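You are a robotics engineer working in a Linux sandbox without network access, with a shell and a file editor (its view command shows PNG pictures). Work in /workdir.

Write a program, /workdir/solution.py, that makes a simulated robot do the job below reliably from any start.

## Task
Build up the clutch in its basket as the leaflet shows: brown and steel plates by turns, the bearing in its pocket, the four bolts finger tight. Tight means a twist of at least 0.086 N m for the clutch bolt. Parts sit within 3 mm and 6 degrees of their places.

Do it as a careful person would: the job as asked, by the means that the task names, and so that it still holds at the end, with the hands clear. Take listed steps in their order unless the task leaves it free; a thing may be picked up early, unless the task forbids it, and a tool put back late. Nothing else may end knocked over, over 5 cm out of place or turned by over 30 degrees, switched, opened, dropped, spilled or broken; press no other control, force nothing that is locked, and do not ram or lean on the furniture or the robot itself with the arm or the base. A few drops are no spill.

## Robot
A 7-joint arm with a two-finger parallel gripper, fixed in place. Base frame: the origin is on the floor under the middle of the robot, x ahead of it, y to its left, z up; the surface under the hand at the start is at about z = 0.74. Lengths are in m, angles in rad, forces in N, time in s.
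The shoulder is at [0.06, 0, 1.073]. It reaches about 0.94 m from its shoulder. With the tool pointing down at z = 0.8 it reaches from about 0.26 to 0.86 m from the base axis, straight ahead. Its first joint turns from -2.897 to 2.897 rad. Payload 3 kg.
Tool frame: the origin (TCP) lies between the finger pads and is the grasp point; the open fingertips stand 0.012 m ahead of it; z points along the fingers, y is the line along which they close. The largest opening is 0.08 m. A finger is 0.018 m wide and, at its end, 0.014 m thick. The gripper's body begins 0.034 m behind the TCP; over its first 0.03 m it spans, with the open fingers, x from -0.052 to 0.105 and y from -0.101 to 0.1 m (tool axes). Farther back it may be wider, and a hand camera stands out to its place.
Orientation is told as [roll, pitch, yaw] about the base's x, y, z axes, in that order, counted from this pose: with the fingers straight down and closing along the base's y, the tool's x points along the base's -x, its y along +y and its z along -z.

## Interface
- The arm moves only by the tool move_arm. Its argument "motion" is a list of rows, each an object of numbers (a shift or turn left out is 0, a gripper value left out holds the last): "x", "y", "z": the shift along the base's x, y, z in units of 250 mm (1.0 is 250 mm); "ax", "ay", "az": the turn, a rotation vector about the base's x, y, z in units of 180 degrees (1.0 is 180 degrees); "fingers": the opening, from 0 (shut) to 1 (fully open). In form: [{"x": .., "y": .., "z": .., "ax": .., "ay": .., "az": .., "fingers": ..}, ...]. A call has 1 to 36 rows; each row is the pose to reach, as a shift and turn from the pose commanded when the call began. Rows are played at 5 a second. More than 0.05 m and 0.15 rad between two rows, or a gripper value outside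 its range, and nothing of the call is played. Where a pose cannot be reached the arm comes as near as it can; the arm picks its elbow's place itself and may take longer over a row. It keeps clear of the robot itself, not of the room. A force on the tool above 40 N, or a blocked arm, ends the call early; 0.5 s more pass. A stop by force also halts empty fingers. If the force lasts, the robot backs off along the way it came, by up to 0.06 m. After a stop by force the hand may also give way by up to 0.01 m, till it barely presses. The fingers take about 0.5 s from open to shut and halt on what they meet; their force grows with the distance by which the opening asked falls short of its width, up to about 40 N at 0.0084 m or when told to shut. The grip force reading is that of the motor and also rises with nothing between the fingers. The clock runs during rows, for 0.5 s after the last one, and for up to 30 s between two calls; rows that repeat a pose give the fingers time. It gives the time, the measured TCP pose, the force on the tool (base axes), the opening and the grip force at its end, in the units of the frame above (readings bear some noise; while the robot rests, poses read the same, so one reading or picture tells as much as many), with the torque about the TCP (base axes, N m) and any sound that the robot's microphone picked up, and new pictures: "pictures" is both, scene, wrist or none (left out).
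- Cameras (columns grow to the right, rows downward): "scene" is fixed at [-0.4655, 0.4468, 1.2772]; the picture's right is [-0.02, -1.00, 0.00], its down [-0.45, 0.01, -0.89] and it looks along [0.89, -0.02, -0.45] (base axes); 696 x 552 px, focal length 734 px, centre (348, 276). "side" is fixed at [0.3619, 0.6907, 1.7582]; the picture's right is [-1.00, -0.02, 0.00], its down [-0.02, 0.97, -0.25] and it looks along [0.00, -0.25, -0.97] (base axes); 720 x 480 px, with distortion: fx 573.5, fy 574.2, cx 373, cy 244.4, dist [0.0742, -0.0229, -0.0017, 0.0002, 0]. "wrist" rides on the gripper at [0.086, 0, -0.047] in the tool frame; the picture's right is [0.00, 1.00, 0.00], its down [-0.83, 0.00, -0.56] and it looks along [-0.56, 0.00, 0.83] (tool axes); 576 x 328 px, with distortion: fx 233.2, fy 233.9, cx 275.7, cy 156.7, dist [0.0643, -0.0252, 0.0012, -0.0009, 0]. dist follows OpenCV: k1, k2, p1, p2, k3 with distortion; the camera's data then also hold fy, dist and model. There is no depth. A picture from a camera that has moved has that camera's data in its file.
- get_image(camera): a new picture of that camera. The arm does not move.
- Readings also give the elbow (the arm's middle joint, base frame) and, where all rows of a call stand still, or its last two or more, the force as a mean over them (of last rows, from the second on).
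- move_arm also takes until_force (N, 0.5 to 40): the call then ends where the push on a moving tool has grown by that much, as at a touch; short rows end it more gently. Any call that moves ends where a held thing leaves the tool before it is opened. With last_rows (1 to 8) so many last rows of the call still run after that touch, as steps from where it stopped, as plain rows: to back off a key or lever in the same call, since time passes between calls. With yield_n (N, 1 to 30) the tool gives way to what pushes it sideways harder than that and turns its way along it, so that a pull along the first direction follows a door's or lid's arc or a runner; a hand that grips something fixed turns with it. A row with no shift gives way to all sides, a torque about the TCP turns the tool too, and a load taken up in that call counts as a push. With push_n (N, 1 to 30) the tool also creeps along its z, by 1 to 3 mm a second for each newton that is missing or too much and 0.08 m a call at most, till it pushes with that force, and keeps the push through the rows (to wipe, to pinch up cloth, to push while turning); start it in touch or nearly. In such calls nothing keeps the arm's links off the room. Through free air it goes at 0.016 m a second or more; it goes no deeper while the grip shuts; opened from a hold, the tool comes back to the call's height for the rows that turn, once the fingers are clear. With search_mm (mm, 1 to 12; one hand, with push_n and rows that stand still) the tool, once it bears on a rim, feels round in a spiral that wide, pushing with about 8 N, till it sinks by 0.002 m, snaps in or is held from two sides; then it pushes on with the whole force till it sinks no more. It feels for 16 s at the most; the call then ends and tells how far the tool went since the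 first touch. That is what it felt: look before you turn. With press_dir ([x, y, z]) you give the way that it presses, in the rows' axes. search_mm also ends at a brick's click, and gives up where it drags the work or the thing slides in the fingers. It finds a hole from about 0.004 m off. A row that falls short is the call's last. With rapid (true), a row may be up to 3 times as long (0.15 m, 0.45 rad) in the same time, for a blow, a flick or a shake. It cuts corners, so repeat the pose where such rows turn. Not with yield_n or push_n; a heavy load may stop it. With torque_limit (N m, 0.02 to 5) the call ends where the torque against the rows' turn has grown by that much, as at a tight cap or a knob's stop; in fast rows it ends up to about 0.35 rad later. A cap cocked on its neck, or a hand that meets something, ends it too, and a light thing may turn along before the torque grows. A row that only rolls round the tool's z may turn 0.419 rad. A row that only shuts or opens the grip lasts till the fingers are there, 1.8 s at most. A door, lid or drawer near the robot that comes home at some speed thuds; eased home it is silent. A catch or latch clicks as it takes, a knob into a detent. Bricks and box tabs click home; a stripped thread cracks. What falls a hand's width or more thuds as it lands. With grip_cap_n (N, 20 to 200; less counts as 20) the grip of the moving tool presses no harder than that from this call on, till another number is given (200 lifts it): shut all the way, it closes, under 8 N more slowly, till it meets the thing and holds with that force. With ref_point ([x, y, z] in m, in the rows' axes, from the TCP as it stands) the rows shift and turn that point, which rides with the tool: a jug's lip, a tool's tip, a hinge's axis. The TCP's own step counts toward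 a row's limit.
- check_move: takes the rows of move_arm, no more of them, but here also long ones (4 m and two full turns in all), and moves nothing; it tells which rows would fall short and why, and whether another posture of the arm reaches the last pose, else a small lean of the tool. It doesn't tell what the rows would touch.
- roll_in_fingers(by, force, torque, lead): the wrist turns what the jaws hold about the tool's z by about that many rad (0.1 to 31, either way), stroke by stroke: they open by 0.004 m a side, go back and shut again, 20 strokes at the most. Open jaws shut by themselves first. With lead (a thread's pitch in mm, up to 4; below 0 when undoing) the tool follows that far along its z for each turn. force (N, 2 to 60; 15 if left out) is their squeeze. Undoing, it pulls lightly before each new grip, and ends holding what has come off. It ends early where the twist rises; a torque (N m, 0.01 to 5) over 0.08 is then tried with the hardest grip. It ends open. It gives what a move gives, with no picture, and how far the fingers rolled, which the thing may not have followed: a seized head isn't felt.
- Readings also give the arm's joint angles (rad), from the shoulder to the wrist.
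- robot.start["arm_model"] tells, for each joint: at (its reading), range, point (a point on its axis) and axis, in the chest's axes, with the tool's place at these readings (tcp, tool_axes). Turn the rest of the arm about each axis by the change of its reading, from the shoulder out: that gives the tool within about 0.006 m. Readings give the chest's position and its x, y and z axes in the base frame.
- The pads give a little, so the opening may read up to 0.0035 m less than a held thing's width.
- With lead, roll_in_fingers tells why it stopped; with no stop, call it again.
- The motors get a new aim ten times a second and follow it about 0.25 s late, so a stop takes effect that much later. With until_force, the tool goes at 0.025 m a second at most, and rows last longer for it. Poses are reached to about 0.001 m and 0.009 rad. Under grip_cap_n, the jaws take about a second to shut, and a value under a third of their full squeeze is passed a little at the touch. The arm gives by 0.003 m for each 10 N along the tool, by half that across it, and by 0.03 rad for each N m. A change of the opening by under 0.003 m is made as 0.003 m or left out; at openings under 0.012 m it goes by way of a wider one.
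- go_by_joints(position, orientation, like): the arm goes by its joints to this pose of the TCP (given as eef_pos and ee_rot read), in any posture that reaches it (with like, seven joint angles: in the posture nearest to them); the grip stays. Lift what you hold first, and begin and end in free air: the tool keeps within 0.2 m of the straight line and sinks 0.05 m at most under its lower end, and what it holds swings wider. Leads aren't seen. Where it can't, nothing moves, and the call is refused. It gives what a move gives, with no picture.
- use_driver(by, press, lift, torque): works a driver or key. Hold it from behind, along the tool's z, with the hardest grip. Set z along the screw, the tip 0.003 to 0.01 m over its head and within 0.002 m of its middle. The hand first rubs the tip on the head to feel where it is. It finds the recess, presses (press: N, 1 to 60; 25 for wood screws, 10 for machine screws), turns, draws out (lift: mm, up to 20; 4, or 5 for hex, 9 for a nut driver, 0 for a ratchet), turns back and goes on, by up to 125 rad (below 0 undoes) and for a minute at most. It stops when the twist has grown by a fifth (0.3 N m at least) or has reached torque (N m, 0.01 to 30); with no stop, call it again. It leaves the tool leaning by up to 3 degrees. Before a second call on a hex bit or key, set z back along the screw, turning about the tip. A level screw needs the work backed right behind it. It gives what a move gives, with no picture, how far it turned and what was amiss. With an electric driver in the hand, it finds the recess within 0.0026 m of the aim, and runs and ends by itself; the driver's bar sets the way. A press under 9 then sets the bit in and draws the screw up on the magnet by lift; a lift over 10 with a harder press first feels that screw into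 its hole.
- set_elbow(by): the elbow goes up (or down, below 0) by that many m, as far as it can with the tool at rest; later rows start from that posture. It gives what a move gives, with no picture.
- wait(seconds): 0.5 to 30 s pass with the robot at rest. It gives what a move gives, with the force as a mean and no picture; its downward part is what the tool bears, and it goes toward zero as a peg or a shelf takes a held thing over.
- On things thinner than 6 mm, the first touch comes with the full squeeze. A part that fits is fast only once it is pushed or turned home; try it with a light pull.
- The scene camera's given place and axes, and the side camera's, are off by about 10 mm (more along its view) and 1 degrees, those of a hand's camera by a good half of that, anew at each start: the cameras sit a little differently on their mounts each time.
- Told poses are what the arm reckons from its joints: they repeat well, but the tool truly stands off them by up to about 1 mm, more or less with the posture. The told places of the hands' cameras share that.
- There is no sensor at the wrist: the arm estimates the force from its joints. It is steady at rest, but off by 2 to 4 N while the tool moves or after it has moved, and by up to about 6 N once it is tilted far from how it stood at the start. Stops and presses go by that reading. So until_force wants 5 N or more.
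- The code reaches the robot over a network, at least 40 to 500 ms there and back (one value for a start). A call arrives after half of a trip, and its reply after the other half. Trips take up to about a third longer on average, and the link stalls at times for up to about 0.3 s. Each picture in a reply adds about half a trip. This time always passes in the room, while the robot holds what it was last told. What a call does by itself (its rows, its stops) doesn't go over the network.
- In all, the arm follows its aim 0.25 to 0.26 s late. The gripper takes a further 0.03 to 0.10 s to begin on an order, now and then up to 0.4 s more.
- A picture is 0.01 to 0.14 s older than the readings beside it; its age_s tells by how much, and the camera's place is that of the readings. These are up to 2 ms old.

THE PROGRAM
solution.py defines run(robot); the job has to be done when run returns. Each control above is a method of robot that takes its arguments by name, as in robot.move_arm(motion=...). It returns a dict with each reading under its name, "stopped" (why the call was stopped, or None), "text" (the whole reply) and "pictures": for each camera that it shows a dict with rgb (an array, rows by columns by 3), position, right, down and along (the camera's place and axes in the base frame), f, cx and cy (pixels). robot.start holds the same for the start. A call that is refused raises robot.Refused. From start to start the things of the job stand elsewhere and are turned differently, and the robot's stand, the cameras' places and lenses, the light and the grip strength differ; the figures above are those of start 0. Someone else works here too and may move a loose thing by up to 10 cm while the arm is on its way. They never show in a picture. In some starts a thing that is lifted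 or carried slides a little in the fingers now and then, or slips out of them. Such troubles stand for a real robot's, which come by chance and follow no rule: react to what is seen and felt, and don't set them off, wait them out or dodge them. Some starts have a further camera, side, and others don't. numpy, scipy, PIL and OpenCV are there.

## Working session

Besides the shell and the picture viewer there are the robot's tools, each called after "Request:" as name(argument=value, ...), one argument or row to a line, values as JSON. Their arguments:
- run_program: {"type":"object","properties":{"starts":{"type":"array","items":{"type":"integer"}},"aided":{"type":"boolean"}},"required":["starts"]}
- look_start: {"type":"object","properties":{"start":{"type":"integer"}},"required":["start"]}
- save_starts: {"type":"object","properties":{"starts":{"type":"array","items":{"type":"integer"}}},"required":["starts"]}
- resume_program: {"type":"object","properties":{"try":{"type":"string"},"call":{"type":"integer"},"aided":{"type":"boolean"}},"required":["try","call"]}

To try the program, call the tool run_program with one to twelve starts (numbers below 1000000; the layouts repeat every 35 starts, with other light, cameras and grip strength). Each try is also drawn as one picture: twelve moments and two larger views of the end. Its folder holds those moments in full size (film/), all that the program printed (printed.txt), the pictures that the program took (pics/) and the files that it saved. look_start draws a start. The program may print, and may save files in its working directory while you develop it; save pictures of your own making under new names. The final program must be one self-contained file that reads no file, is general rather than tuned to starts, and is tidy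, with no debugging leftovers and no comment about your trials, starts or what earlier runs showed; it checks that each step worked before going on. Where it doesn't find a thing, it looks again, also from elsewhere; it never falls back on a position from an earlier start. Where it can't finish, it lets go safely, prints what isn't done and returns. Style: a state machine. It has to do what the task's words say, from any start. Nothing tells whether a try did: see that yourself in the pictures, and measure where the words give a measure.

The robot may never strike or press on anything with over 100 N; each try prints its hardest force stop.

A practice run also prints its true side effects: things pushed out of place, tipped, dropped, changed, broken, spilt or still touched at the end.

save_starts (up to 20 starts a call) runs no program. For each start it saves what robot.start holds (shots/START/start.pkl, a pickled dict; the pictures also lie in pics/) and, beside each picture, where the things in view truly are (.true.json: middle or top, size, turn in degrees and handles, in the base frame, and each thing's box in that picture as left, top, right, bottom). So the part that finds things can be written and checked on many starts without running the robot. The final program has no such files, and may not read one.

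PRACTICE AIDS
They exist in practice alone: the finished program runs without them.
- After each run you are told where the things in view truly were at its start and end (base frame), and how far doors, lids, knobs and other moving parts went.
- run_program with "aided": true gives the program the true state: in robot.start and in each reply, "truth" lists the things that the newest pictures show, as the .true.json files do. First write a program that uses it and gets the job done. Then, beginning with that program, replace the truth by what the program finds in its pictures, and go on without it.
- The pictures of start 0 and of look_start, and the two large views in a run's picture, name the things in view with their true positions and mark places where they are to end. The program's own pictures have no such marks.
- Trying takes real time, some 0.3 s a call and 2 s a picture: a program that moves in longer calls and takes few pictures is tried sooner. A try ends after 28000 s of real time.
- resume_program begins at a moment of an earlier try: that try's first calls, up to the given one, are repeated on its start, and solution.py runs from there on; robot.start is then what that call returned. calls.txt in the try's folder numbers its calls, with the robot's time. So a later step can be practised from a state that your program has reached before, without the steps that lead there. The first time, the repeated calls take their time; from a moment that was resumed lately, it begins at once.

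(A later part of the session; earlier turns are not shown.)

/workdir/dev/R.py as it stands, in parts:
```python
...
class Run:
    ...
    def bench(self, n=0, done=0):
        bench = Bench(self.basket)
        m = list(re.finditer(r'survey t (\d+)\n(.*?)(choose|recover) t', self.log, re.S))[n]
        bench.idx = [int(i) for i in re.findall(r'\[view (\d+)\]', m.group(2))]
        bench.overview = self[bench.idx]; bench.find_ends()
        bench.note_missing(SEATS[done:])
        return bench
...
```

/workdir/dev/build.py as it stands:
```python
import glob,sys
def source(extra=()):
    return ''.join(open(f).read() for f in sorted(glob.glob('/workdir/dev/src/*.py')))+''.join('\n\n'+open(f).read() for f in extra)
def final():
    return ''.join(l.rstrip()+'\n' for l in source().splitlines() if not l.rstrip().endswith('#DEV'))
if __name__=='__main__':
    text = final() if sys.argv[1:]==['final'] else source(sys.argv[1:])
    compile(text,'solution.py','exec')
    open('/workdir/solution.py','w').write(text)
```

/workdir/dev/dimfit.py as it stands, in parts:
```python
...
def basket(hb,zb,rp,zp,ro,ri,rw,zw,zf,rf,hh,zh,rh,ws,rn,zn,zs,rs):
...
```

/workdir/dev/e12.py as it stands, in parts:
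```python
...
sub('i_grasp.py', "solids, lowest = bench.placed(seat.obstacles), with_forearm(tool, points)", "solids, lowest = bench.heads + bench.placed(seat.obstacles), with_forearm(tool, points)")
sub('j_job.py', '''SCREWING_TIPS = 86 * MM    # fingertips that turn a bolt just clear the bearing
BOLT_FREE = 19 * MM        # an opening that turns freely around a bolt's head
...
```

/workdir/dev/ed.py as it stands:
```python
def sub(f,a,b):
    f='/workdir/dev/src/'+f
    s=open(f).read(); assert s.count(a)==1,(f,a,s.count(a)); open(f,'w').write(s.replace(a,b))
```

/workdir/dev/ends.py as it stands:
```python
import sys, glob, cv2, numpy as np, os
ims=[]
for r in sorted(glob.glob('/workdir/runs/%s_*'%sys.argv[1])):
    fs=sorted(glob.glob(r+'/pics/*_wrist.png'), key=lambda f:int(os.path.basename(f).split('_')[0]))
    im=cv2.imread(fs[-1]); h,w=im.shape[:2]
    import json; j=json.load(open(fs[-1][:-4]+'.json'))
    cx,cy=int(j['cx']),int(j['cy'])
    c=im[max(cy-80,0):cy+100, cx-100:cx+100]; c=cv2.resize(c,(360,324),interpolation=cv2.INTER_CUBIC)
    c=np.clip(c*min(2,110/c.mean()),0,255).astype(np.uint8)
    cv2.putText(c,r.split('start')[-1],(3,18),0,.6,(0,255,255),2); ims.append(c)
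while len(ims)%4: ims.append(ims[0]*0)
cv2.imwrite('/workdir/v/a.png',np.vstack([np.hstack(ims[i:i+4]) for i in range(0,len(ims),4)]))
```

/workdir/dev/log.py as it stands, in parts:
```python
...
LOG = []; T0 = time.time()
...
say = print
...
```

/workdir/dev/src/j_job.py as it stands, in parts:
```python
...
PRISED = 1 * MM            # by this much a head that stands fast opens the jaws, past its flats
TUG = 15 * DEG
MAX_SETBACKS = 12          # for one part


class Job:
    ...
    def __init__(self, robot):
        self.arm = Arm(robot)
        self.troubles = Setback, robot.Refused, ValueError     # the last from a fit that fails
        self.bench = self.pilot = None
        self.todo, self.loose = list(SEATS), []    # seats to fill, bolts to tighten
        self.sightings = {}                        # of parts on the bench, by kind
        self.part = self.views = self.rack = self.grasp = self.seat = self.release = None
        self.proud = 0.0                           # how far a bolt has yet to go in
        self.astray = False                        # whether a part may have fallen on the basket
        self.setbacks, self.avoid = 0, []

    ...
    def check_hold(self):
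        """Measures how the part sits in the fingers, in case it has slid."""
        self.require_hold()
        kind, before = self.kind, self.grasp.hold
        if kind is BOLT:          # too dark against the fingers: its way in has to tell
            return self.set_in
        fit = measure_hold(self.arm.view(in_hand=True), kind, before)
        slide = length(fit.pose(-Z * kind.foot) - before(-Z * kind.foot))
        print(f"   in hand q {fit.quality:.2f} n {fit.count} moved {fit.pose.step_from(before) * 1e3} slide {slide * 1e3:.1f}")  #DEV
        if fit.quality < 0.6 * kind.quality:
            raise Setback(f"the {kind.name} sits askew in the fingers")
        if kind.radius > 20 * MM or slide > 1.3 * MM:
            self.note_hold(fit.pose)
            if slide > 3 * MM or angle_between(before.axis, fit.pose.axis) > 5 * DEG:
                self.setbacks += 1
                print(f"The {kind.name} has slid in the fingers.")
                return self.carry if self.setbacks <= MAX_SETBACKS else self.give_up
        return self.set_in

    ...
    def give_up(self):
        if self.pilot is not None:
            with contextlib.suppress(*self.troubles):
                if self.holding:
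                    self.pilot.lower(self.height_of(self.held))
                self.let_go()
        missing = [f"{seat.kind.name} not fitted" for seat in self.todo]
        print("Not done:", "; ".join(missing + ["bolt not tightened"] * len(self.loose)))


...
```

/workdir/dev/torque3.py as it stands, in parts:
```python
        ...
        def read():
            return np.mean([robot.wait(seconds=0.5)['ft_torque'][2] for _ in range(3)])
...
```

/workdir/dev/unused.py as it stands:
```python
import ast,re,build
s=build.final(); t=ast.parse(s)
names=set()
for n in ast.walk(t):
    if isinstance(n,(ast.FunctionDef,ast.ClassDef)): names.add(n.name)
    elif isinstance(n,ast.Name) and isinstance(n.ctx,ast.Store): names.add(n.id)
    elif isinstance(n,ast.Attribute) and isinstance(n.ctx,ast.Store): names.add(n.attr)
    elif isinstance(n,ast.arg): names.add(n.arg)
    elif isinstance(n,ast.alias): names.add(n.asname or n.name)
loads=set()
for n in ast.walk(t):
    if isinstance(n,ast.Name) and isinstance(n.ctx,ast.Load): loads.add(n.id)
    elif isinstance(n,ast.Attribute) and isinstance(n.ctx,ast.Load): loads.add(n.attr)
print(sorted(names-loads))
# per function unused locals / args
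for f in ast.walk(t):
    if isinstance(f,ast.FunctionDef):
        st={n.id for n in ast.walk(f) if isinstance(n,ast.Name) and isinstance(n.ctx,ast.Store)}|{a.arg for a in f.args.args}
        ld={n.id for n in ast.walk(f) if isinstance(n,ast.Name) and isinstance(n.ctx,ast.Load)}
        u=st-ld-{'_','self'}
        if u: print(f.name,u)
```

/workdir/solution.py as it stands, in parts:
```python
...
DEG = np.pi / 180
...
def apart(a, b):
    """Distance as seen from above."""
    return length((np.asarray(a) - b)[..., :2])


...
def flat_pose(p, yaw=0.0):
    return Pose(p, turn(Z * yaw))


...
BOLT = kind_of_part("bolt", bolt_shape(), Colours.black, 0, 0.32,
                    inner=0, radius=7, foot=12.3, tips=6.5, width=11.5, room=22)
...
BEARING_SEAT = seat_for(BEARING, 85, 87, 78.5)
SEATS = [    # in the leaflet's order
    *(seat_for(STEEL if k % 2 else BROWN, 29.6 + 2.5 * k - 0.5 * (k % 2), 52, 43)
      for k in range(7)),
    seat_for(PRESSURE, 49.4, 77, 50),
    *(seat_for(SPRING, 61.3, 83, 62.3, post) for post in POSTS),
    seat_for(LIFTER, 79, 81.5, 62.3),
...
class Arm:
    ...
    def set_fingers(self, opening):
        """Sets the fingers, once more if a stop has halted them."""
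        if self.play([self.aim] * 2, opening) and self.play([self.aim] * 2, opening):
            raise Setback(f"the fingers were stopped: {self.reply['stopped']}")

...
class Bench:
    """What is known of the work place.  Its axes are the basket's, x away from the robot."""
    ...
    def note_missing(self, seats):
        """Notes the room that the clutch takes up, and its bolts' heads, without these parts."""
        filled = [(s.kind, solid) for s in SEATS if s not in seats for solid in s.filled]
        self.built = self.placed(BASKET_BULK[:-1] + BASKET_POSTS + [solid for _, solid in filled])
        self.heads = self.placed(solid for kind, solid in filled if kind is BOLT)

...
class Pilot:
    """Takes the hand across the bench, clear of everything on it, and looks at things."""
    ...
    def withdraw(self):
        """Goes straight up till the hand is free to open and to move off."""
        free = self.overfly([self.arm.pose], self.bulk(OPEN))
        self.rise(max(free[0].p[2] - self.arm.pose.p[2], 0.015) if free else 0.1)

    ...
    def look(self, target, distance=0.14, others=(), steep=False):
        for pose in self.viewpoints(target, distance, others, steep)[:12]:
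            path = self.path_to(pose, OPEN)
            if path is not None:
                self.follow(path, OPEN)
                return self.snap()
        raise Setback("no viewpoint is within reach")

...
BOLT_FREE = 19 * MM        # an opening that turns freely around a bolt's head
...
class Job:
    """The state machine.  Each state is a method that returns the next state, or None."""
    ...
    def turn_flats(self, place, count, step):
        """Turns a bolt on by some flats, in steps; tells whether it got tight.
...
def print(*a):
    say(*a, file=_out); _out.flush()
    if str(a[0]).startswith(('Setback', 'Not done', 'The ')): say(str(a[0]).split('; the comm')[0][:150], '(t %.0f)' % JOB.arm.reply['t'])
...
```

```bash
cd /workdir; cmp solution.py runs/055_start209/solution.py && echo "final file in place"; cd dev; cat > round2.py <<'E'
def run(robot):
    global JOB
    r = dict(robot.start); shot = robot.get_image(camera='wrist'); r['pictures'] = shot['pictures']
    class R:
        start = r
        def __getattr__(self, k): return getattr(robot, k)
    JOB = job = Job(R()); arm = job.arm
    job.bench = Bench(flat_pose([0.3506, 0.4817, 0.7393], 45 * DEG)); job.bench.note_missing([]); job.pilot = Pilot(arm, job.bench)
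    def yaws(tag):
        found, views = {}, []
        for _ in range(2):
            views.append(job.pilot.look(job.bench.basket(BEARING_SEAT.place), 0.15, views))
            t = LOG[-1]['truth']; t = t if isinstance(t, list) else sum((list(v) for v in t.values()), [])
            for k, seat in enumerate(SEATS[-4:]):
                for x in t:
                    if 'bolt' in x['name'] and apart(np.array(x['centre']), job.bench.basket(seat.place)) < 0.005: found[k] = x['yaw']
        say(tag, sorted(found.items()))
    for n in (1, 2):
        for seat in SEATS[-4:]:
            tight = job.turn_flats(seat.place, 18, 10 * DEG); arm.set_fingers(BOLT_FREE); job.pilot.withdraw()
            if not tight: say('not tight')
        yaws('round %d' % n)
E
python3 build.py log.py round2.py
```

```text
final file in place
```

Request:
resume_program(
  try="046_start144",
  call=845,
  aided=true,
)

```text
start 144: the program ran to its end; ended at 2161 s after 261 calls; force stops 0; side effects: none; picture: runs/064_start144/film.png
truly, at the start (base frame, m): friction plate middle [0.257, 0.37, 0.752], turned -40.0 degrees; steel plate middle [0.396, 0.216, 0.751], turned -47.0 degrees; friction plate middle [0.09, 0.535, 0.752], turned -45.0 degrees; steel plate middle [0.494, 0.305, 0.751], turned -45.0 degrees; friction plate middle [0.191, 0.63, 0.752], turned -45.0 degrees; steel plate middle [0.581, 0.437, 0.747], turned -40.0 degrees; friction plate middle [0.278, 0.723, 0.752], turned -45.0 degrees; pressure plate middle [0.368, 0.647, 0.749], turned -38.0 degrees; clutch spring middle [0.431, 0.575, 0.752], turned 155.0 degrees; clutch spring middle [0.138, 0.376, 0.752], turned 95.0 degrees; clutch spring middle [0.273, 0.542, 0.752],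 turned 146.0 degrees; clutch spring middle [0.465, 0.547, 0.752], turned -93.0 degrees; lifter plate middle [0.153, 0.447, 0.753], turned -51.0 degrees; release bearing middle [0.353, 0.294, 0.745], turned 134.0 degrees; clutch bolt middle [0.369, 0.394, 0.748], turned 0.0 degrees; clutch bolt middle [0.413, 0.338, 0.748], turned -76.0 degrees
truly, at the end (base frame, m): friction plate middle [0.351, 0.482, 0.767], turned 45.0 degrees; steel plate middle [0.351, 0.482, 0.77], turned -45.0 degrees; friction plate middle [0.351, 0.482, 0.772], turned -45.0 degrees; steel plate middle [0.35, 0.481, 0.775], turned -45.0 degrees; friction plate middle [0.35, 0.481, 0.777], turned -45.0 degrees; steel plate middle [0.35, 0.481, 0.78], turned 0.0 degrees; friction plate middle [0.35, 0.481, 0.782], turned -45.0 degrees; pressure plate middle [0.349, 0.481, 0.793], turned -45.0 degrees; clutch spring middle [0.375, 0.482, 0.801], turned 157.0 degrees; clutch spring middle [0.324, 0.482, 0.801], turned 139.0 degrees; clutch spring middle [0.35, 0.507, 0.801], turned 147.0 degrees; clutch spring middle [0.35, 0.456, 0.801], turned -82.0 degrees; lifter plate middle [0.349, 0.481, 0.816], turned 45.0 degrees; release bearing middle [0.349, 0.482, 0.82], turned 127.0 degrees; clutch bolt middle [0.35, 0.457, 0.818], turned -84.0 degrees; clutch bolt middle [0.35, 0.507, 0.818], turned -29.0 degrees
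round 1 [(0, -23.0), (1, -80.0)]
round 2 [(0, -29.0), (1, -84.0)]
```

```bash
cd /workdir; cp dev/final_053.py solution.py; cmp solution.py runs/055_start209/solution.py && echo "final file restored"
```

```text
final file restored
```

```bash
cd /workdir/dev; python3 - <<'E'
from ed import sub
sub('j_job.py','''        self.todo, self.loose = list(SEATS), []    # seats to fill, bolts to tighten
''','''        self.todo = list(SEATS)                    # seats to fill
        self.loose = [seat for seat in SEATS if seat.kind is BOLT] * ROUNDS    # bolts to tighten
''')
sub('j_job.py','''            if kind is BOLT:
                self.loose.append(self.seat)
''','')
sub('j_job.py','''TUG = 15 * DEG
''','''TUG = 15 * DEG
ROUNDS = 2                 # of tightening: a bolt goes further in once the others are down
''')
sub('j_job.py','''["bolt not tightened"] * len(self.loose)''','''["bolt not tightened"] * len(set(self.loose))''')
E
python3 build.py final; cp ../solution.py final_065.py; diff final_053.py ../solution.py; awk 'length>100 {print FNR": "length}' ../solution.py; python3 unused.py; grep -n "self.loose" ../solution.py
```

```text
1723a1724
> ROUNDS = 2                 # of tightening: a bolt goes further in once the others are down
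1734c1735,1736
<         self.todo, self.loose = list(SEATS), []    # seats to fill, bolts to tighten
---
>         self.todo = list(SEATS)                    # seats to fill
>         self.loose = [seat for seat in SEATS if seat.kind is BOLT] * ROUNDS    # bolts to tighten
2027,2028d2028
<             if kind is BOLT:
<                 self.loose.append(self.seat)
2149c2149
<         print("Not done:", "; ".join(missing + ["bolt not tightened"] * len(self.loose)))
---
>         print("Not done:", "; ".join(missing + ["bolt not tightened"] * len(set(self.loose))))
['_', '__call__', '__init__', '__matmul__']
1736:        self.loose = [seat for seat in SEATS if seat.kind is BOLT] * ROUNDS    # bolts to tighten
2100:        if not self.loose:
2102:        if not self.turn_flats(self.loose[0].place, 18, 10 * DEG):
2104:        self.loose.pop(0)
2116:        return self.choose if self.todo or self.loose else self.finish
2149:        print("Not done:", "; ".join(missing + ["bolt not tightened"] * len(set(self.loose))))
```

Request:
run_program(
  starts=[214,216,218,222,223,229,235,237,238,239,240,244],
)

```text
start 214: the program ran to its end; ended at 1884 s after 1004 calls; force stops 0; side effects: none; picture: runs/065_start214/film.png
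truly, at the start (base frame, m): friction plate middle [0.257, 0.37, 0.752], turned -40.0 degrees; steel plate middle [0.396, 0.216, 0.751], turned -47.0 degrees; friction plate middle [0.09, 0.535, 0.752], turned -45.0 degrees; steel plate middle [0.494, 0.305, 0.751], turned -45.0 degrees; friction plate middle [0.191, 0.63, 0.752], turned -45.0 degrees; steel plate middle [0.581, 0.437, 0.747], turned -40.0 degrees; friction plate middle [0.278, 0.723, 0.752], turned -45.0 degrees; pressure plate middle [0.368, 0.647, 0.749], turned -38.0 degrees; clutch spring middle [0.431, 0.575, 0.752], turned 155.0 degrees; clutch spring middle [0.138, 0.376, 0.752], turned 95.0 degrees; clutch spring middle [0.273, 0.542, 0.752], turned 146.0 degrees; clutch spring middle [0.465, 0.547, 0.752], turned -93.0 degrees; lifter plate middle [0.153, 0.447, 0.753], turned -51.0 degrees; release bearing middle [0.353, 0.294, 0.745], turned 134.0 degrees; clutch bolt middle [0.369, 0.394, 0.748], turned 0.0 degrees; clutch bolt middle [0.413, 0.338, 0.748], turned -76.0 degrees
truly, at the end (base frame, m): friction plate middle [0.35, 0.481, 0.767], turned 45.0 degrees; steel plate middle [0.35, 0.481, 0.77], turned -45.0 degrees; friction plate middle [0.35, 0.482, 0.772], turned -45.0 degrees; steel plate middle [0.35, 0.482, 0.775], turned -45.0 degrees; friction plate middle [0.35, 0.482, 0.777], turned -45.0 degrees; steel plate middle [0.35, 0.482, 0.78], turned 0.0 degrees; friction plate middle [0.35, 0.481, 0.782], turned -45.0 degrees; pressure plate middle [0.35, 0.481, 0.793], turned -45.0 degrees; clutch spring middle [0.375, 0.481, 0.801], turned 155.0 degrees; clutch spring middle [0.325, 0.481, 0.801], turned 139.0 degrees; clutch spring middle [0.35, 0.506, 0.801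], turned 130.0 degrees; clutch spring middle [0.35, 0.457, 0.801], turned -78.0 degrees; lifter plate middle [0.349, 0.482, 0.816], turned 45.0 degrees; release bearing middle [0.349, 0.481, 0.82], turned 133.0 degrees; clutch bolt middle [0.35, 0.457, 0.818], turned 6.0 degrees; clutch bolt middle [0.35, 0.507, 0.818], turned -75.0 degrees
The clutch is built up and its bolts are tight.

start 216: the program ran to its end; ended at 2011 s after 1102 calls; force stops 0; side effects: none; picture: runs/065_start216/film.png
truly, at the start (base frame, m): friction plate middle [0.339, 0.264, 0.752], turned -47.0 degrees; steel plate middle [0.478, 0.13, 0.749], turned -21.0 degrees; friction plate middle [0.196, 0.429, 0.752], turned -45.0 degrees; steel plate middle [0.606, 0.201, 0.751], turned -46.0 degrees; friction plate middle [0.29, 0.523, 0.752], turned -45.0 degrees; steel plate middle [0.681, 0.32, 0.747], turned -48.0 degrees; friction plate middle [0.384, 0.617, 0.752], turned -45.0 degrees; pressure plate middle [0.552, 0.481, 0.749], turned -43.0 degrees; clutch spring middle [0.579, 0.281, 0.752], turned 53.0 degrees; clutch spring middle [0.628, 0.406, 0.752], turned 55.0 degrees; clutch spring middle [0.369, 0.447, 0.752], turned -85.0 degrees; clutch spring middle [0.456, 0.499, 0.752], turned -121.0 degrees; lifter plate middle [0.297, 0.382, 0.749], turned -35.0 degrees; release bearing middle [0.376, 0.175, 0.745], turned -6.0 degrees; clutch bolt middle [0.428, 0.206, 0.748], turned 22.0 degrees; clutch bolt middle [0.515, 0.297, 0.748], turned -121.0 degrees
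truly, at the end (base frame, m): friction plate middle [0.456, 0.375, 0.767], turned -135.0 degrees; steel plate middle [0.456, 0.375, 0.775], turned -134.0 degrees; friction plate middle [0.456, 0.376, 0.772], turned -135.0 degrees; steel plate middle [0.456, 0.375, 0.77], turned -135.0 degrees; friction plate middle [0.456, 0.376, 0.777], turned -134.0 degrees; steel plate middle [0.456, 0.376, 0.78], turned -90.0 degrees; friction plate middle [0.456, 0.375, 0.782], turned -135.0 degrees; pressure plate middle [0.456, 0.376, 0.793], turned -135.0 degrees; clutch spring middle [0.456, 0.4, 0.801], turned 22.0 degrees; clutch spring middle [0.481, 0.375, 0.801], turned 70.0 degrees; clutch spring middle [0.431, 0.376, 0.801], turned -101.0 degrees; clutch spring middle [0.456, 0.35, 0.801], turned -151.0 degrees; lifter plate middle [0.455, 0.375, 0.816], turned -45.0 degrees; release bearing middle [0.455, 0.375, 0.82], turned 8.0 degrees; clutch bolt middle [0.456, 0.4, 0.818], turned -49.0 degrees; clutch bolt middle [0.456, 0.35, 0.818], turned -50.0 degrees
Setback: the bearing is not under the hand
The clutch is built up and its bolts are tight.

start 218: the program ran to its end; ended at 1690 s after 945 calls; force stops 0; side effects: none; picture: runs/065_start218/film.png
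truly, at the start (base frame, m): friction plate middle [0.539, -0.032, 0.752], turned -86.0 degrees; steel plate middle [0.542, -0.23, 0.751], turned -87.0 degrees; friction plate middle [0.544, 0.198, 0.752], turned -90.0 degrees; steel plate middle [0.656, -0.24, 0.751], turned -91.0 degrees; friction plate middle [0.675, 0.215, 0.752], turned -90.0 degrees; steel plate middle [0.852, -0.226, 0.748], turned -76.0 degrees; friction plate middle [0.821, 0.216, 0.752], turned -88.0 degrees; pressure plate middle [0.854, 0.028, 0.749], turned -100.0 degrees; clutch spring middle [0.477, 0.089, 0.752], turned 79.0 degrees; clutch spring middle [0.859, -0.134, 0.752], turned -57.0 degrees; clutch spring middle [0.738, 0.094, 0.752], turned -63.0 degrees; clutch spring middle [0.625, -0.077, 0.752], turned -2.0 degrees; lifter plate middle [0.537, 0.1, 0.753], turned -88.0 degrees; release bearing middle [0.501, -0.135, 0.745], turned -52.0 degrees; clutch bolt middle [0.585, -0.115, 0.748], turned 85.0 degrees; clutch bolt middle [0.684, -0.153, 0.748], turned 53.0 degrees
truly, at the end (base frame, m): friction plate middle [0.688, -0.008, 0.767], turned -90.0 degrees; steel plate middle [0.688, -0.007, 0.77], turned -180.0 degrees; friction plate middle [0.688, -0.008, 0.772], turned -90.0 degrees; steel plate middle [0.688, -0.007, 0.775], turned 179.0 degrees; friction plate middle [0.688, -0.008, 0.777], turned 180.0 degrees; steel plate middle [0.688, -0.007, 0.78], turned 90.0 degrees; friction plate middle [0.688, -0.007, 0.782], turned 180.0 degrees; pressure plate middle [0.688, -0.007, 0.793], turned -90.0 degrees; clutch spring middle [0.67, 0.011, 0.801], turned 64.0 degrees; clutch spring middle [0.705, -0.025, 0.801], turned -42.0 degrees; clutch spring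 middle [0.67, -0.024, 0.801], turned -48.0 degrees; clutch spring middle [0.705, 0.011, 0.801], turned -1.0 degrees; lifter plate middle [0.688, -0.006, 0.816], turned -90.0 degrees; release bearing middle [0.688, -0.007, 0.82], turned -37.0 degrees; clutch bolt middle [0.67, -0.025, 0.818], turned -89.0 degrees; clutch bolt middle [0.706, -0.025, 0.818], turned -92.0 degrees
The clutch is built up and its bolts are tight.

start 222: the program ran to its end; ended at 2152 s after 1059 calls; force stops 0; side effects: none; picture: runs/065_start222/film.png
truly, at the start (base frame, m): friction plate middle [0.439, 0.375, 0.752], turned -49.0 degrees; steel plate middle [0.595, 0.225, 0.751], turned -45.0 degrees; friction plate middle [0.305, 0.536, 0.752], turned -46.0 degrees; steel plate middle [0.72, 0.315, 0.751], turned -42.0 degrees; friction plate middle [0.413, 0.624, 0.752], turned -47.0 degrees; steel plate middle [0.798, 0.485, 0.746], turned -43.0 degrees; friction plate middle [0.49, 0.723, 0.752], turned -45.0 degrees; pressure plate middle [0.697, 0.566, 0.749], turned -119.0 degrees; clutch spring middle [0.569, 0.374, 0.752], turned -42.0 degrees; clutch spring middle [0.569, 0.68, 0.752], turned 50.0 degrees; clutch spring middle [0.527, 0.612, 0.752], turned -81.0 degrees; clutch spring middle [0.609, 0.631, 0.752], turned -102.0 degrees; lifter plate middle [0.378, 0.454, 0.753], turned -45.0 degrees; release bearing middle [0.489, 0.284, 0.745], turned 19.0 degrees; clutch bolt middle [0.57, 0.316, 0.748], turned -39.0 degrees; clutch bolt middle [0.669, 0.383, 0.748], turned -120.0 degrees
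truly, at the end (base frame, m): friction plate middle [0.562, 0.481, 0.767], turned -135.0 degrees; steel plate middle [0.563, 0.481, 0.77], turned -45.0 degrees; friction plate middle [0.562, 0.481, 0.772], turned -135.0 degrees; steel plate middle [0.562, 0.482, 0.775], turned -135.0 degrees; friction plate middle [0.562, 0.481, 0.777], turned -45.0 degrees; steel plate middle [0.562, 0.482, 0.78], turned 45.0 degrees; friction plate middle [0.562, 0.482, 0.782], turned -135.0 degrees; pressure plate middle [0.562, 0.482, 0.793], turned 135.0 degrees; clutch spring middle [0.537, 0.482, 0.801], turned -57.0 degrees; clutch spring middle [0.587, 0.481, 0.801], turned 79.0 degrees; clutch spring middle [0.562, 0.507, 0.801], turned -67.0 degrees; clutch spring middle [0.562, 0.456, 0.801], turned -43.0 degrees; lifter plate middle [0.562, 0.482, 0.816], turned -45.0 degrees; release bearing middle [0.562, 0.482, 0.82], turned -9.0 degrees; clutch bolt middle [0.562, 0.507, 0.818], turned -48.0 degrees; clutch bolt middle [0.562, 0.457, 0.818], turned -44.0 degrees
The clutch is built up and its bolts are tight.

start 223: the program ran to its end; ended at 2224 s after 1082 calls; force stops 0; side effects: none; picture: runs/065_start223/film.png
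truly, at the start (base frame, m): friction plate middle [0.342, 0.42, 0.752], turned -42.0 degrees; steel plate middle [0.511, 0.252, 0.751], turned -45.0 degrees; friction plate middle [0.196, 0.571, 0.752], turned -45.0 degrees; steel plate middle [0.6, 0.341, 0.751], turned -45.0 degrees; friction plate middle [0.334, 0.633, 0.748], turned -44.0 degrees; steel plate middle [0.704, 0.471, 0.748], turned -50.0 degrees; friction plate middle [0.387, 0.766, 0.752], turned -45.0 degrees; pressure plate middle [0.555, 0.634, 0.749], turned -40.0 degrees; clutch spring middle [0.622, 0.581, 0.752], turned -6.0 degrees; clutch spring middle [0.22, 0.45, 0.752], turned -135.0 degrees; clutch spring middle [0.318, 0.534, 0.752], turned 47.0 degrees; clutch spring middle [0.448, 0.665, 0.752], turned -48.0 degrees; lifter plate middle [0.255, 0.492, 0.752], turned -48.0 degrees; release bearing middle [0.418, 0.283, 0.745], turned 152.0 degrees; clutch bolt middle [0.438, 0.395, 0.748], turned -61.0 degrees; clutch bolt middle [0.544, 0.472, 0.748], turned -105.0 degrees
truly, at the end (base frame, m): friction plate middle [0.456, 0.517, 0.767], turned 45.0 degrees; steel plate middle [0.456, 0.517, 0.77], turned -45.0 degrees; friction plate middle [0.456, 0.517, 0.772], turned -45.0 degrees; steel plate middle [0.456, 0.517, 0.775], turned -45.0 degrees; friction plate middle [0.456, 0.517, 0.782], turned -45.0 degrees; steel plate middle [0.456, 0.517, 0.78], turned -135.0 degrees; friction plate middle [0.455, 0.517, 0.777], turned -45.0 degrees; pressure plate middle [0.456, 0.517, 0.793], turned -135.0 degrees; clutch spring middle [0.48, 0.516, 0.801], turned 9.0 degrees; clutch spring middle [0.43, 0.517, 0.801], turned -105.0 degrees; clutch spring middle [0.455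, 0.542, 0.801], turned 47.0 degrees; clutch spring middle [0.456, 0.491, 0.801], turned -78.0 degrees; lifter plate middle [0.456, 0.517, 0.816], turned -135.0 degrees; release bearing middle [0.455, 0.517, 0.82], turned 150.0 degrees; clutch bolt middle [0.456, 0.542, 0.818], turned -33.0 degrees; clutch bolt middle [0.456, 0.492, 0.818], turned -42.0 degrees
Setback: the lifter plate is not where it was
The clutch is built up and its bolts are tight.

start 229: the program ran to its end; ended at 2454 s after 1140 calls; force stops 0; side effects: none; picture: runs/065_start229/film.png
truly, at the start (base frame, m): friction plate middle [0.543, 0.136, 0.752], turned -85.0 degrees; steel plate middle [0.549, -0.08, 0.751], turned -88.0 degrees; friction plate middle [0.536, 0.352, 0.752], turned -92.0 degrees; steel plate middle [0.67, -0.079, 0.751], turned -87.0 degrees; friction plate middle [0.675, 0.365, 0.752], turned -90.0 degrees; steel plate middle [0.844, -0.102, 0.747], turned -104.0 degrees; friction plate middle [0.81, 0.362, 0.752], turned -91.0 degrees; pressure plate middle [0.841, 0.111, 0.749], turned 152.0 degrees; clutch spring middle [0.803, 0.223, 0.752], turned 51.0 degrees; clutch spring middle [0.818, 0.012, 0.752], turned 61.0 degrees; clutch spring middle [0.729, 0.243, 0.752], turned 27.0 degrees; clutch spring middle [0.883, 0.227, 0.752], turned -145.0 degrees; lifter plate middle [0.545, 0.251, 0.753], turned -88.0 degrees; release bearing middle [0.494, 0.027, 0.745], turned 69.0 degrees; clutch bolt middle [0.551, 0.035, 0.748], turned -14.0 degrees; clutch bolt middle [0.692, 0.065, 0.748], turned 174.0 degrees
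truly, at the end (base frame, m): friction plate middle [0.688, 0.143, 0.767], turned 0.0 degrees; steel plate middle [0.688, 0.143, 0.77], turned -90.0 degrees; friction plate middle [0.688, 0.142, 0.772], turned -90.0 degrees; steel plate middle [0.688, 0.143, 0.775], turned -90.0 degrees; friction plate middle [0.688, 0.143, 0.777], turned -90.0 degrees; steel plate middle [0.688, 0.143, 0.78], turned 180.0 degrees; friction plate middle [0.689, 0.143, 0.782], turned -90.0 degrees; pressure plate middle [0.688, 0.143, 0.793], turned -90.0 degrees; clutch spring middle [0.67, 0.126, 0.801], turned 51.0 degrees; clutch spring middle [0.705, 0.161, 0.801], turned 91.0 degrees; clutch spring middle [0.67, 0.161, 0.801], turned 56.0 degrees; clutch spring middle [0.705, 0.126, 0.801], turned 92.0 degrees; lifter plate middle [0.688, 0.143, 0.816], turned 0.0 degrees; release bearing middle [0.688, 0.143, 0.82], turned 56.0 degrees; clutch bolt middle [0.706, 0.125, 0.818], turned 152.0 degrees; clutch bolt middle [0.67, 0.125, 0.818], turned -69.0 degrees
Setback: the arm was stopped on its way: stopped in row 11: the held thing left the tool; the commanded pose is now the measured one
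Setback: the bolt is not where it was
The clutch is built up and its bolts are tight.

start 235: the program ran to its end; ended at 1860 s after 1012 calls; force stops 0; side effects: none; picture: runs/065_start235/film.png
truly, at the start (base frame, m): friction plate middle [0.423, 0.342, 0.752], turned -45.0 degrees; steel plate middle [0.58, 0.17, 0.751], turned -45.0 degrees; friction plate middle [0.271, 0.498, 0.752], turned -47.0 degrees; steel plate middle [0.67, 0.27, 0.751], turned -45.0 degrees; friction plate middle [0.362, 0.597, 0.752], turned -47.0 degrees; steel plate middle [0.8, 0.364, 0.747], turned -43.0 degrees; friction plate middle [0.455, 0.688, 0.752], turned -45.0 degrees; pressure plate middle [0.605, 0.554, 0.749], turned 48.0 degrees; clutch spring middle [0.468, 0.574, 0.752], turned -79.0 degrees; clutch spring middle [0.396, 0.507, 0.752], turned 50.0 degrees; clutch spring middle [0.639, 0.481, 0.752], turned -179.0 degrees; clutch spring middle [0.526, 0.637, 0.752], turned -159.0 degrees; lifter plate middle [0.344, 0.42, 0.753], turned -46.0 degrees; release bearing middle [0.473, 0.259, 0.745], turned -11.0 degrees; clutch bolt middle [0.542, 0.254, 0.748], turned -77.0 degrees; clutch bolt middle [0.589, 0.367, 0.748], turned 57.0 degrees
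truly, at the end (base frame, m): friction plate middle [0.527, 0.446, 0.767], turned -45.0 degrees; steel plate middle [0.526, 0.447, 0.77], turned -136.0 degrees; friction plate middle [0.526, 0.447, 0.772], turned -135.0 degrees; steel plate middle [0.526, 0.446, 0.775], turned -135.0 degrees; friction plate middle [0.527, 0.447, 0.777], turned -135.0 degrees; steel plate middle [0.527, 0.446, 0.78], turned 135.0 degrees; friction plate middle [0.527, 0.446, 0.782], turned -135.0 degrees; pressure plate middle [0.527, 0.446, 0.793], turned -135.0 degrees; clutch spring middle [0.526, 0.471, 0.801], turned -79.0 degrees; clutch spring middle [0.501, 0.446, 0.801], turned 36.0 degrees; clutch spring middle [0.527, 0.421, 0.801], turned -164.0 degrees; clutch spring middle [0.551, 0.446, 0.801], turned -174.0 degrees; lifter plate middle [0.526, 0.446, 0.816], turned -46.0 degrees; release bearing middle [0.526, 0.446, 0.82], turned -41.0 degrees; clutch bolt middle [0.527, 0.471, 0.818], turned -58.0 degrees; clutch bolt middle [0.527, 0.421, 0.818], turned -63.0 degrees
The clutch is built up and its bolts are tight.

start 237: the program ran to its end; ended at 2248 s after 1123 calls; force stops 1, the hardest at 40 N; side effects: none; picture: runs/065_start237/film.png
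truly, at the start (base frame, m): friction plate middle [0.317, 0.448, 0.752], turned -45.0 degrees; steel plate middle [0.449, 0.295, 0.747], turned -40.0 degrees; friction plate middle [0.161, 0.606, 0.752], turned -45.0 degrees; steel plate middle [0.564, 0.376, 0.751], turned -45.0 degrees; friction plate middle [0.255, 0.7, 0.752], turned -45.0 degrees; steel plate middle [0.689, 0.497, 0.748], turned -51.0 degrees; friction plate middle [0.397, 0.807, 0.748], turned -39.0 degrees; pressure plate middle [0.518, 0.65, 0.749], turned -45.0 degrees; clutch spring middle [0.328, 0.346, 0.752], turned -46.0 degrees; clutch spring middle [0.184, 0.499, 0.752], turned 50.0 degrees; clutch spring middle [0.347, 0.597, 0.752], turned 127.0 degrees; clutch spring middle [0.486, 0.737, 0.752], turned 47.0 degrees; lifter plate middle [0.233, 0.528, 0.753], turned -55.0 degrees; release bearing middle [0.421, 0.397, 0.745], turned 37.0 degrees; clutch bolt middle [0.386, 0.483, 0.748], turned 149.0 degrees; clutch bolt middle [0.467, 0.489, 0.748], turned -130.0 degrees
truly, at the end (base frame, m): friction plate middle [0.421, 0.552, 0.767], turned 45.0 degrees; steel plate middle [0.421, 0.552, 0.775], turned 45.0 degrees; friction plate middle [0.421, 0.553, 0.772], turned -45.0 degrees; steel plate middle [0.421, 0.552, 0.77], turned -45.0 degrees; friction plate middle [0.421, 0.553, 0.777], turned -45.0 degrees; steel plate middle [0.421, 0.552, 0.78], turned -1.0 degrees; friction plate middle [0.421, 0.552, 0.782], turned -90.0 degrees; pressure plate middle [0.421, 0.552, 0.793], turned -135.0 degrees; clutch spring middle [0.396, 0.553, 0.801], turned -39.0 degrees; clutch spring middle [0.421, 0.577, 0.801], turned 33.0 degrees; clutch spring middle [0.421,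 0.527, 0.801], turned -122.0 degrees; clutch spring middle [0.445, 0.552, 0.801], turned -73.0 degrees; lifter plate middle [0.42, 0.552, 0.816], turned 45.0 degrees; release bearing middle [0.42, 0.552, 0.82], turned 84.0 degrees; clutch bolt middle [0.421, 0.577, 0.818], turned -68.0 degrees; clutch bolt middle [0.421, 0.527, 0.818], turned -82.0 degrees
Setback: the arm was stopped on its way: stopped in row 7: the held thing left the tool; the commanded pose is now the measured one
Setback: the pressure plate does not sit in its place
The clutch is built up and its bolts are tight.

start 238: the program ran to its end; ended at 2367 s after 1158 calls; force stops 0; side effects: none; picture: runs/065_start238/film.png
truly, at the start (base frame, m): friction plate middle [0.47, 0.372, 0.752], turned -47.0 degrees; steel plate middle [0.619, 0.216, 0.751], turned -48.0 degrees; friction plate middle [0.302, 0.535, 0.752], turned -45.0 degrees; steel plate middle [0.706, 0.305, 0.751], turned -45.0 degrees; friction plate middle [0.4, 0.636, 0.752], turned -45.0 degrees; steel plate middle [0.787, 0.422, 0.747], turned -50.0 degrees; friction plate middle [0.49, 0.723, 0.752], turned -45.0 degrees; pressure plate middle [0.66, 0.579, 0.749], turned -45.0 degrees; clutch spring middle [0.343, 0.393, 0.752], turned -81.0 degrees; clutch spring middle [0.673, 0.482, 0.752], turned -165.0 degrees; clutch spring middle [0.558, 0.34, 0.752], turned 6.0 degrees; clutch spring middle [0.454, 0.557, 0.752], turned -16.0 degrees; lifter plate middle [0.431, 0.483, 0.743], turned -69.0 degrees; release bearing middle [0.52, 0.298, 0.745], turned 55.0 degrees; clutch bolt middle [0.591, 0.315, 0.748], turned 96.0 degrees; clutch bolt middle [0.64, 0.39, 0.755], turned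 -45.0 degrees
truly, at the end (base frame, m): friction plate middle [0.563, 0.481, 0.767], turned -45.0 degrees; steel plate middle [0.562, 0.481, 0.77], turned -134.0 degrees; friction plate middle [0.563, 0.481, 0.772], turned -135.0 degrees; steel plate middle [0.562, 0.481, 0.775], turned -135.0 degrees; friction plate middle [0.562, 0.482, 0.777], turned -135.0 degrees; steel plate middle [0.562, 0.482, 0.78], turned 180.0 degrees; friction plate middle [0.562, 0.482, 0.782], turned 180.0 degrees; pressure plate middle [0.562, 0.482, 0.793], turned 136.0 degrees; clutch spring middle [0.536, 0.482, 0.801], turned -97.0 degrees; clutch spring middle [0.586, 0.481, 0.801], turned 151.0 degrees; clutch spring middle [0.562, 0.507, 0.801], turned 20.0 degrees; clutch spring middle [0.562, 0.457, 0.801], turned -30.0 degrees; lifter plate middle [0.561, 0.482, 0.816], turned -45.0 degrees; release bearing middle [0.561, 0.482, 0.82], turned 32.0 degrees; clutch bolt middle [0.562, 0.457, 0.818], turned -53.0 degrees; clutch bolt middle [0.562, 0.507, 0.818], turned -126.0 degrees
Setback: the hand was stopped on its way up: stopped in row 4: the held thing left the tool; the commanded pose is now the measured one
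Setback: the arm was stopped on its way: stopped in row 25: the held thing left the tool; the commanded pose is now the measured one
Setback: the pressure plate does not sit in its place
Setback: the arm was stopped on its way: stopped in row 29: the held thing left the tool; the commanded pose is now the measured one
The clutch is built up and its bolts are tight.

start 239: the program ran to its end; ended at 2052 s after 1080 calls; force stops 0; side effects: none; picture: runs/065_start239/film.png
truly, at the start (base frame, m): friction plate middle [0.445, 0.411, 0.75], turned -45.0 degrees; steel plate middle [0.611, 0.247, 0.751], turned -45.0 degrees; friction plate middle [0.268, 0.566, 0.752], turned -45.0 degrees; steel plate middle [0.67, 0.341, 0.751], turned -45.0 degrees; friction plate middle [0.376, 0.656, 0.752], turned -42.0 degrees; steel plate middle [0.78, 0.416, 0.751], turned -46.0 degrees; friction plate middle [0.469, 0.747, 0.752], turned -45.0 degrees; pressure plate middle [0.604, 0.604, 0.749], turned 153.0 degrees; clutch spring middle [0.498, 0.642, 0.752], turned -128.0 degrees; clutch spring middle [0.386, 0.35, 0.752], turned -2.0 degrees; clutch spring middle [0.644, 0.52, 0.752], turned -15.0 degrees; clutch spring middle [0.521, 0.674, 0.752], turned 117.0 degrees; lifter plate middle [0.331, 0.483, 0.753], turned -55.0 degrees; release bearing middle [0.479, 0.289, 0.745], turned 108.0 degrees; clutch bolt middle [0.575, 0.336, 0.748], turned -26.0 degrees; clutch bolt middle [0.615, 0.38, 0.748], turned -146.0 degrees
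truly, at the end (base frame, m): friction plate middle [0.527, 0.517, 0.772], turned 0.0 degrees; steel plate middle [0.527, 0.517, 0.77], turned 45.0 degrees; friction plate middle [0.526, 0.517, 0.767], turned -45.0 degrees; steel plate middle [0.526, 0.516, 0.775], turned -45.0 degrees; friction plate middle [0.527, 0.517, 0.777], turned 45.0 degrees; steel plate middle [0.527, 0.517, 0.78], turned -135.0 degrees; friction plate middle [0.527, 0.516, 0.782], turned -135.0 degrees; pressure plate middle [0.526, 0.517, 0.793], turned 45.0 degrees; clutch spring middle [0.527, 0.542, 0.801], turned -112.0 degrees; clutch spring middle [0.501, 0.517, 0.801], turned 58.0 degrees; clutch spring middle [0.526, 0.491, 0.801], turned 1.0 degrees; clutch spring middle [0.551, 0.516, 0.801], turned 147.0 degrees; lifter plate middle [0.526, 0.517, 0.816], turned 45.0 degrees; release bearing middle [0.526, 0.517, 0.82], turned 167.0 degrees; clutch bolt middle [0.527, 0.542, 0.818], turned -86.0 degrees; clutch bolt middle [0.527, 0.492, 0.818], turned -52.0 degrees
Setback: the spring is not under the hand
The clutch is built up and its bolts are tight.

start 240: the program ran to its end; ended at 1931 s after 977 calls; force stops 0; side effects: none; picture: runs/065_start240/film.png
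truly, at the start (base frame, m): friction plate middle [0.541, 0.047, 0.752], turned -91.0 degrees; steel plate middle [0.52, -0.136, 0.748], turned -92.0 degrees; friction plate middle [0.542, 0.265, 0.752], turned -90.0 degrees; steel plate middle [0.665, -0.183, 0.751], turned -90.0 degrees; friction plate middle [0.681, 0.265, 0.752], turned -88.0 degrees; steel plate middle [0.802, -0.177, 0.751], turned -93.0 degrees; friction plate middle [0.808, 0.265, 0.752], turned -90.0 degrees; pressure plate middle [0.811, -0.006, 0.749], turned 0.0 degrees; clutch spring middle [0.851, 0.15, 0.752], turned 106.0 degrees; clutch spring middle [0.691, 0.167, 0.752], turned 164.0 degrees; clutch spring middle [0.712, -0.098, 0.752], turned 86.0 degrees; clutch spring middle [0.598, -0.079, 0.752], turned -32.0 degrees; lifter plate middle [0.505, 0.153, 0.75], turned -84.0 degrees; release bearing middle [0.548, -0.042, 0.745], turned 161.0 degrees; clutch bolt middle [0.613, -0.033, 0.748], turned 142.0 degrees; clutch bolt middle [0.678, -0.077, 0.755], turned -90.0 degrees
truly, at the end (base frame, m): friction plate middle [0.688, 0.043, 0.767], turned 0.0 degrees; steel plate middle [0.688, 0.043, 0.77], turned -90.0 degrees; friction plate middle [0.688, 0.043, 0.772], turned -90.0 degrees; steel plate middle [0.688, 0.043, 0.775], turned -90.0 degrees; friction plate middle [0.688, 0.043, 0.777], turned -91.0 degrees; steel plate middle [0.688, 0.043, 0.78], turned -91.0 degrees; friction plate middle [0.688, 0.044, 0.782], turned -90.0 degrees; pressure plate middle [0.688, 0.043, 0.793], turned -90.0 degrees; clutch spring middle [0.706, 0.026, 0.801], turned 92.0 degrees; clutch spring middle [0.706, 0.061, 0.801], turned 150.0 degrees; clutch spring middle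 [0.671, 0.026, 0.801], turned 56.0 degrees; clutch spring middle [0.67, 0.061, 0.801], turned -3.0 degrees; lifter plate middle [0.688, 0.044, 0.816], turned 0.0 degrees; release bearing middle [0.687, 0.044, 0.82], turned -145.0 degrees; clutch bolt middle [0.67, 0.026, 0.818], turned -103.0 degrees; clutch bolt middle [0.706, 0.061, 0.818], turned -139.0 degrees
The clutch is built up and its bolts are tight.

start 244: the program ran to its end; ended at 2047 s after 1069 calls; force stops 0; side effects: none; picture: runs/065_start244/film.png
truly, at the start (base frame, m): friction plate middle [0.439, 0.331, 0.752], turned -88.0 degrees; steel plate middle [0.428, 0.112, 0.751], turned -87.0 degrees; friction plate middle [0.443, 0.551, 0.752], turned -92.0 degrees; steel plate middle [0.565, 0.117, 0.751], turned -90.0 degrees; friction plate middle [0.575, 0.565, 0.752], turned -90.0 degrees; steel plate middle [0.72, 0.147, 0.747], turned -89.0 degrees; friction plate middle [0.708, 0.565, 0.752], turned -90.0 degrees; pressure plate middle [0.73, 0.45, 0.749], turned 177.0 degrees; clutch spring middle [0.388, 0.424, 0.752], turned 88.0 degrees; clutch spring middle [0.542, 0.45, 0.752], turned 0.0 degrees; clutch spring middle [0.688, 0.364, 0.752], turned 62.0 degrees; clutch spring middle [0.733, 0.356, 0.752], turned 128.0 degrees; lifter plate middle [0.441, 0.451, 0.753], turned -92.0 degrees; release bearing middle [0.44, 0.237, 0.745], turned 56.0 degrees; clutch bolt middle [0.534, 0.264, 0.748], turned -55.0 degrees; clutch bolt middle [0.577, 0.268, 0.748], turned -17.0 degrees
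truly, at the end (base frame, m): friction plate middle [0.588, 0.342, 0.767], turned 0.0 degrees; steel plate middle [0.588, 0.343, 0.77], turned -90.0 degrees; friction plate middle [0.588, 0.343, 0.772], turned -179.0 degrees; steel plate middle [0.588, 0.343, 0.775], turned -90.0 degrees; friction plate middle [0.588, 0.343, 0.777], turned -90.0 degrees; steel plate middle [0.588, 0.343, 0.78], turned -45.0 degrees; friction plate middle [0.588, 0.343, 0.782], turned -90.0 degrees; pressure plate middle [0.587, 0.343, 0.793], turned -90.0 degrees; clutch spring middle [0.57, 0.36, 0.801], turned 125.0 degrees; clutch spring middle [0.605, 0.361, 0.801], turned 15.0 degrees; clutch spring middle [0.569, 0.325, 0.801], turned 88.0 degrees; clutch spring middle [0.605, 0.326, 0.801], turned 143.0 degrees; lifter plate middle [0.588, 0.344, 0.816], turned -90.0 degrees; release bearing middle [0.588, 0.344, 0.82], turned 65.0 degrees; clutch bolt middle [0.606, 0.361, 0.818], turned -93.0 degrees; clutch bolt middle [0.57, 0.325, 0.818], turned -51.0 degrees
The clutch is built up and its bolts are tight.
```

```bash
cd /workdir; python3 dev/ends.py 065; cmp solution.py runs/065_start244/solution.py && cmp solution.py dev/final_065.py && echo "tested file in place"
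```

```text
tested file in place
```

View /workdir/v/a.png

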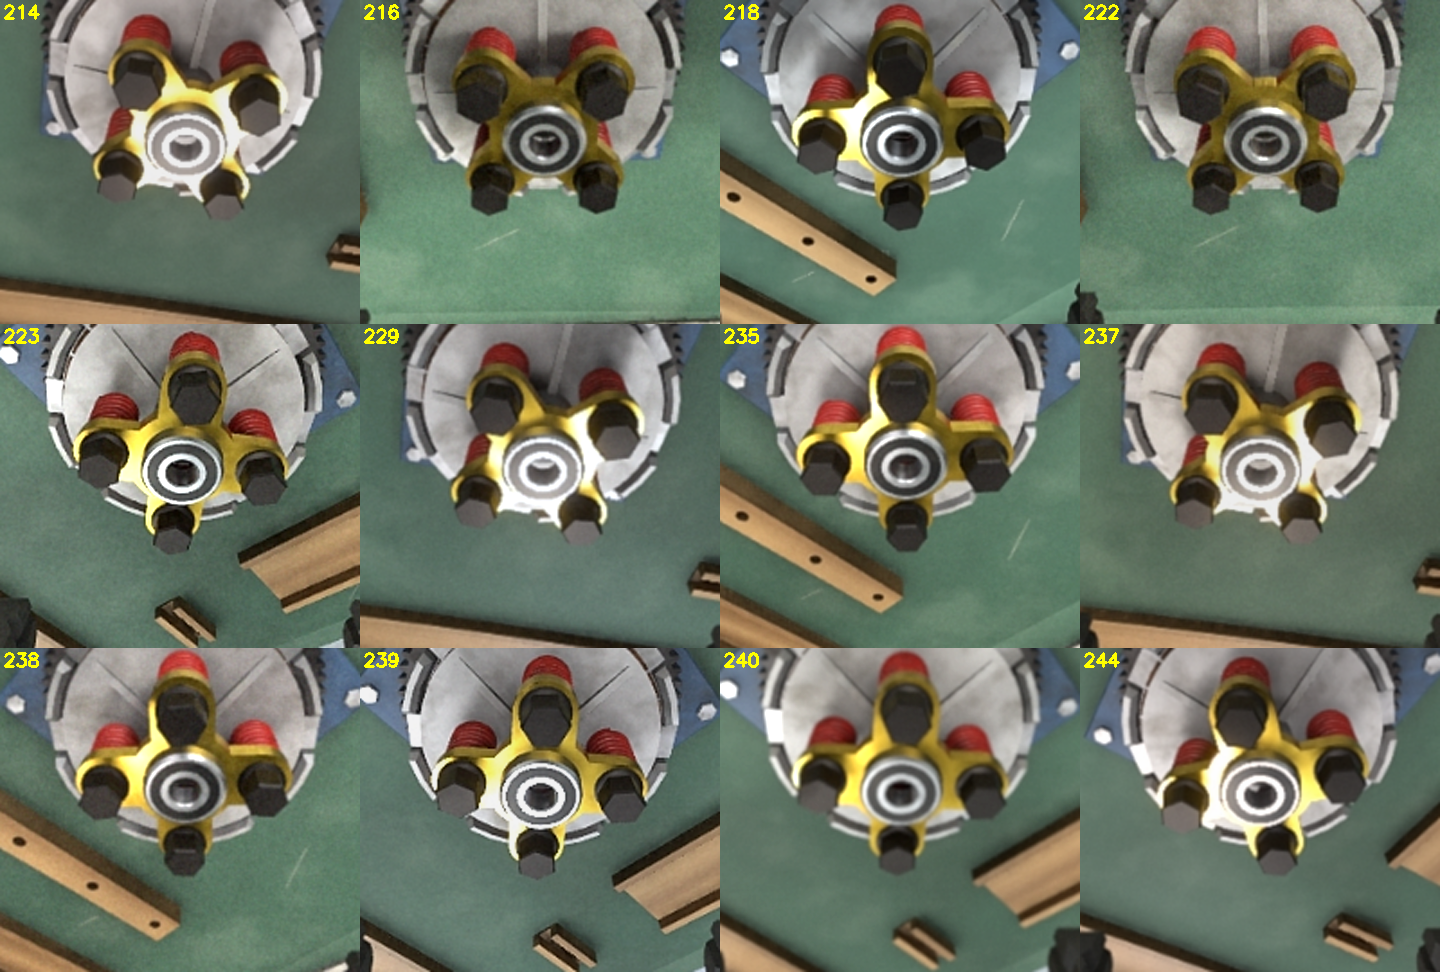

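```bash
cd /workdir; cmp solution.py runs/065_start244/solution.py && echo "tested file in place"; grep -c -E "#DEV|open\(|pickle|truth" solution.py; for k in "left the tool|slipped out" "not where it was|not under the hand" "built up" "Not done"; do echo "$k: $(grep -lE "$k" runs/065_start*/printed.txt | sed 's/.*start//; s,/.*,,' | tr '\n' ' ')"; done; grep -c "left the tool" runs/065_start{229,237,238}/printed.txt
```

```text
tested file in place
0
left the tool|slipped out: 229 237 238 
not where it was|not under the hand: 216 223 229 239 
built up: 214 216 218 222 223 229 235 237 238 239 240 244 
Not done: 
runs/065_start229/printed.txt:1
runs/065_start237/printed.txt:1
runs/065_start238/printed.txt:3
```

```bash
cd /workdir && cmp solution.py dev/final_065.py && echo "identical to tested build" && python3 -c "import ast;ast.parse(open('solution.py').read());print('parses')" && wc -l solution.py && (grep -nE "open\(|pickle|np\.load|imread|imwrite|truth" solution.py || echo "no file access, no use of aids")
```

```text
identical to tested build
parses
2153 solution.py
no file access, no use of aids
```

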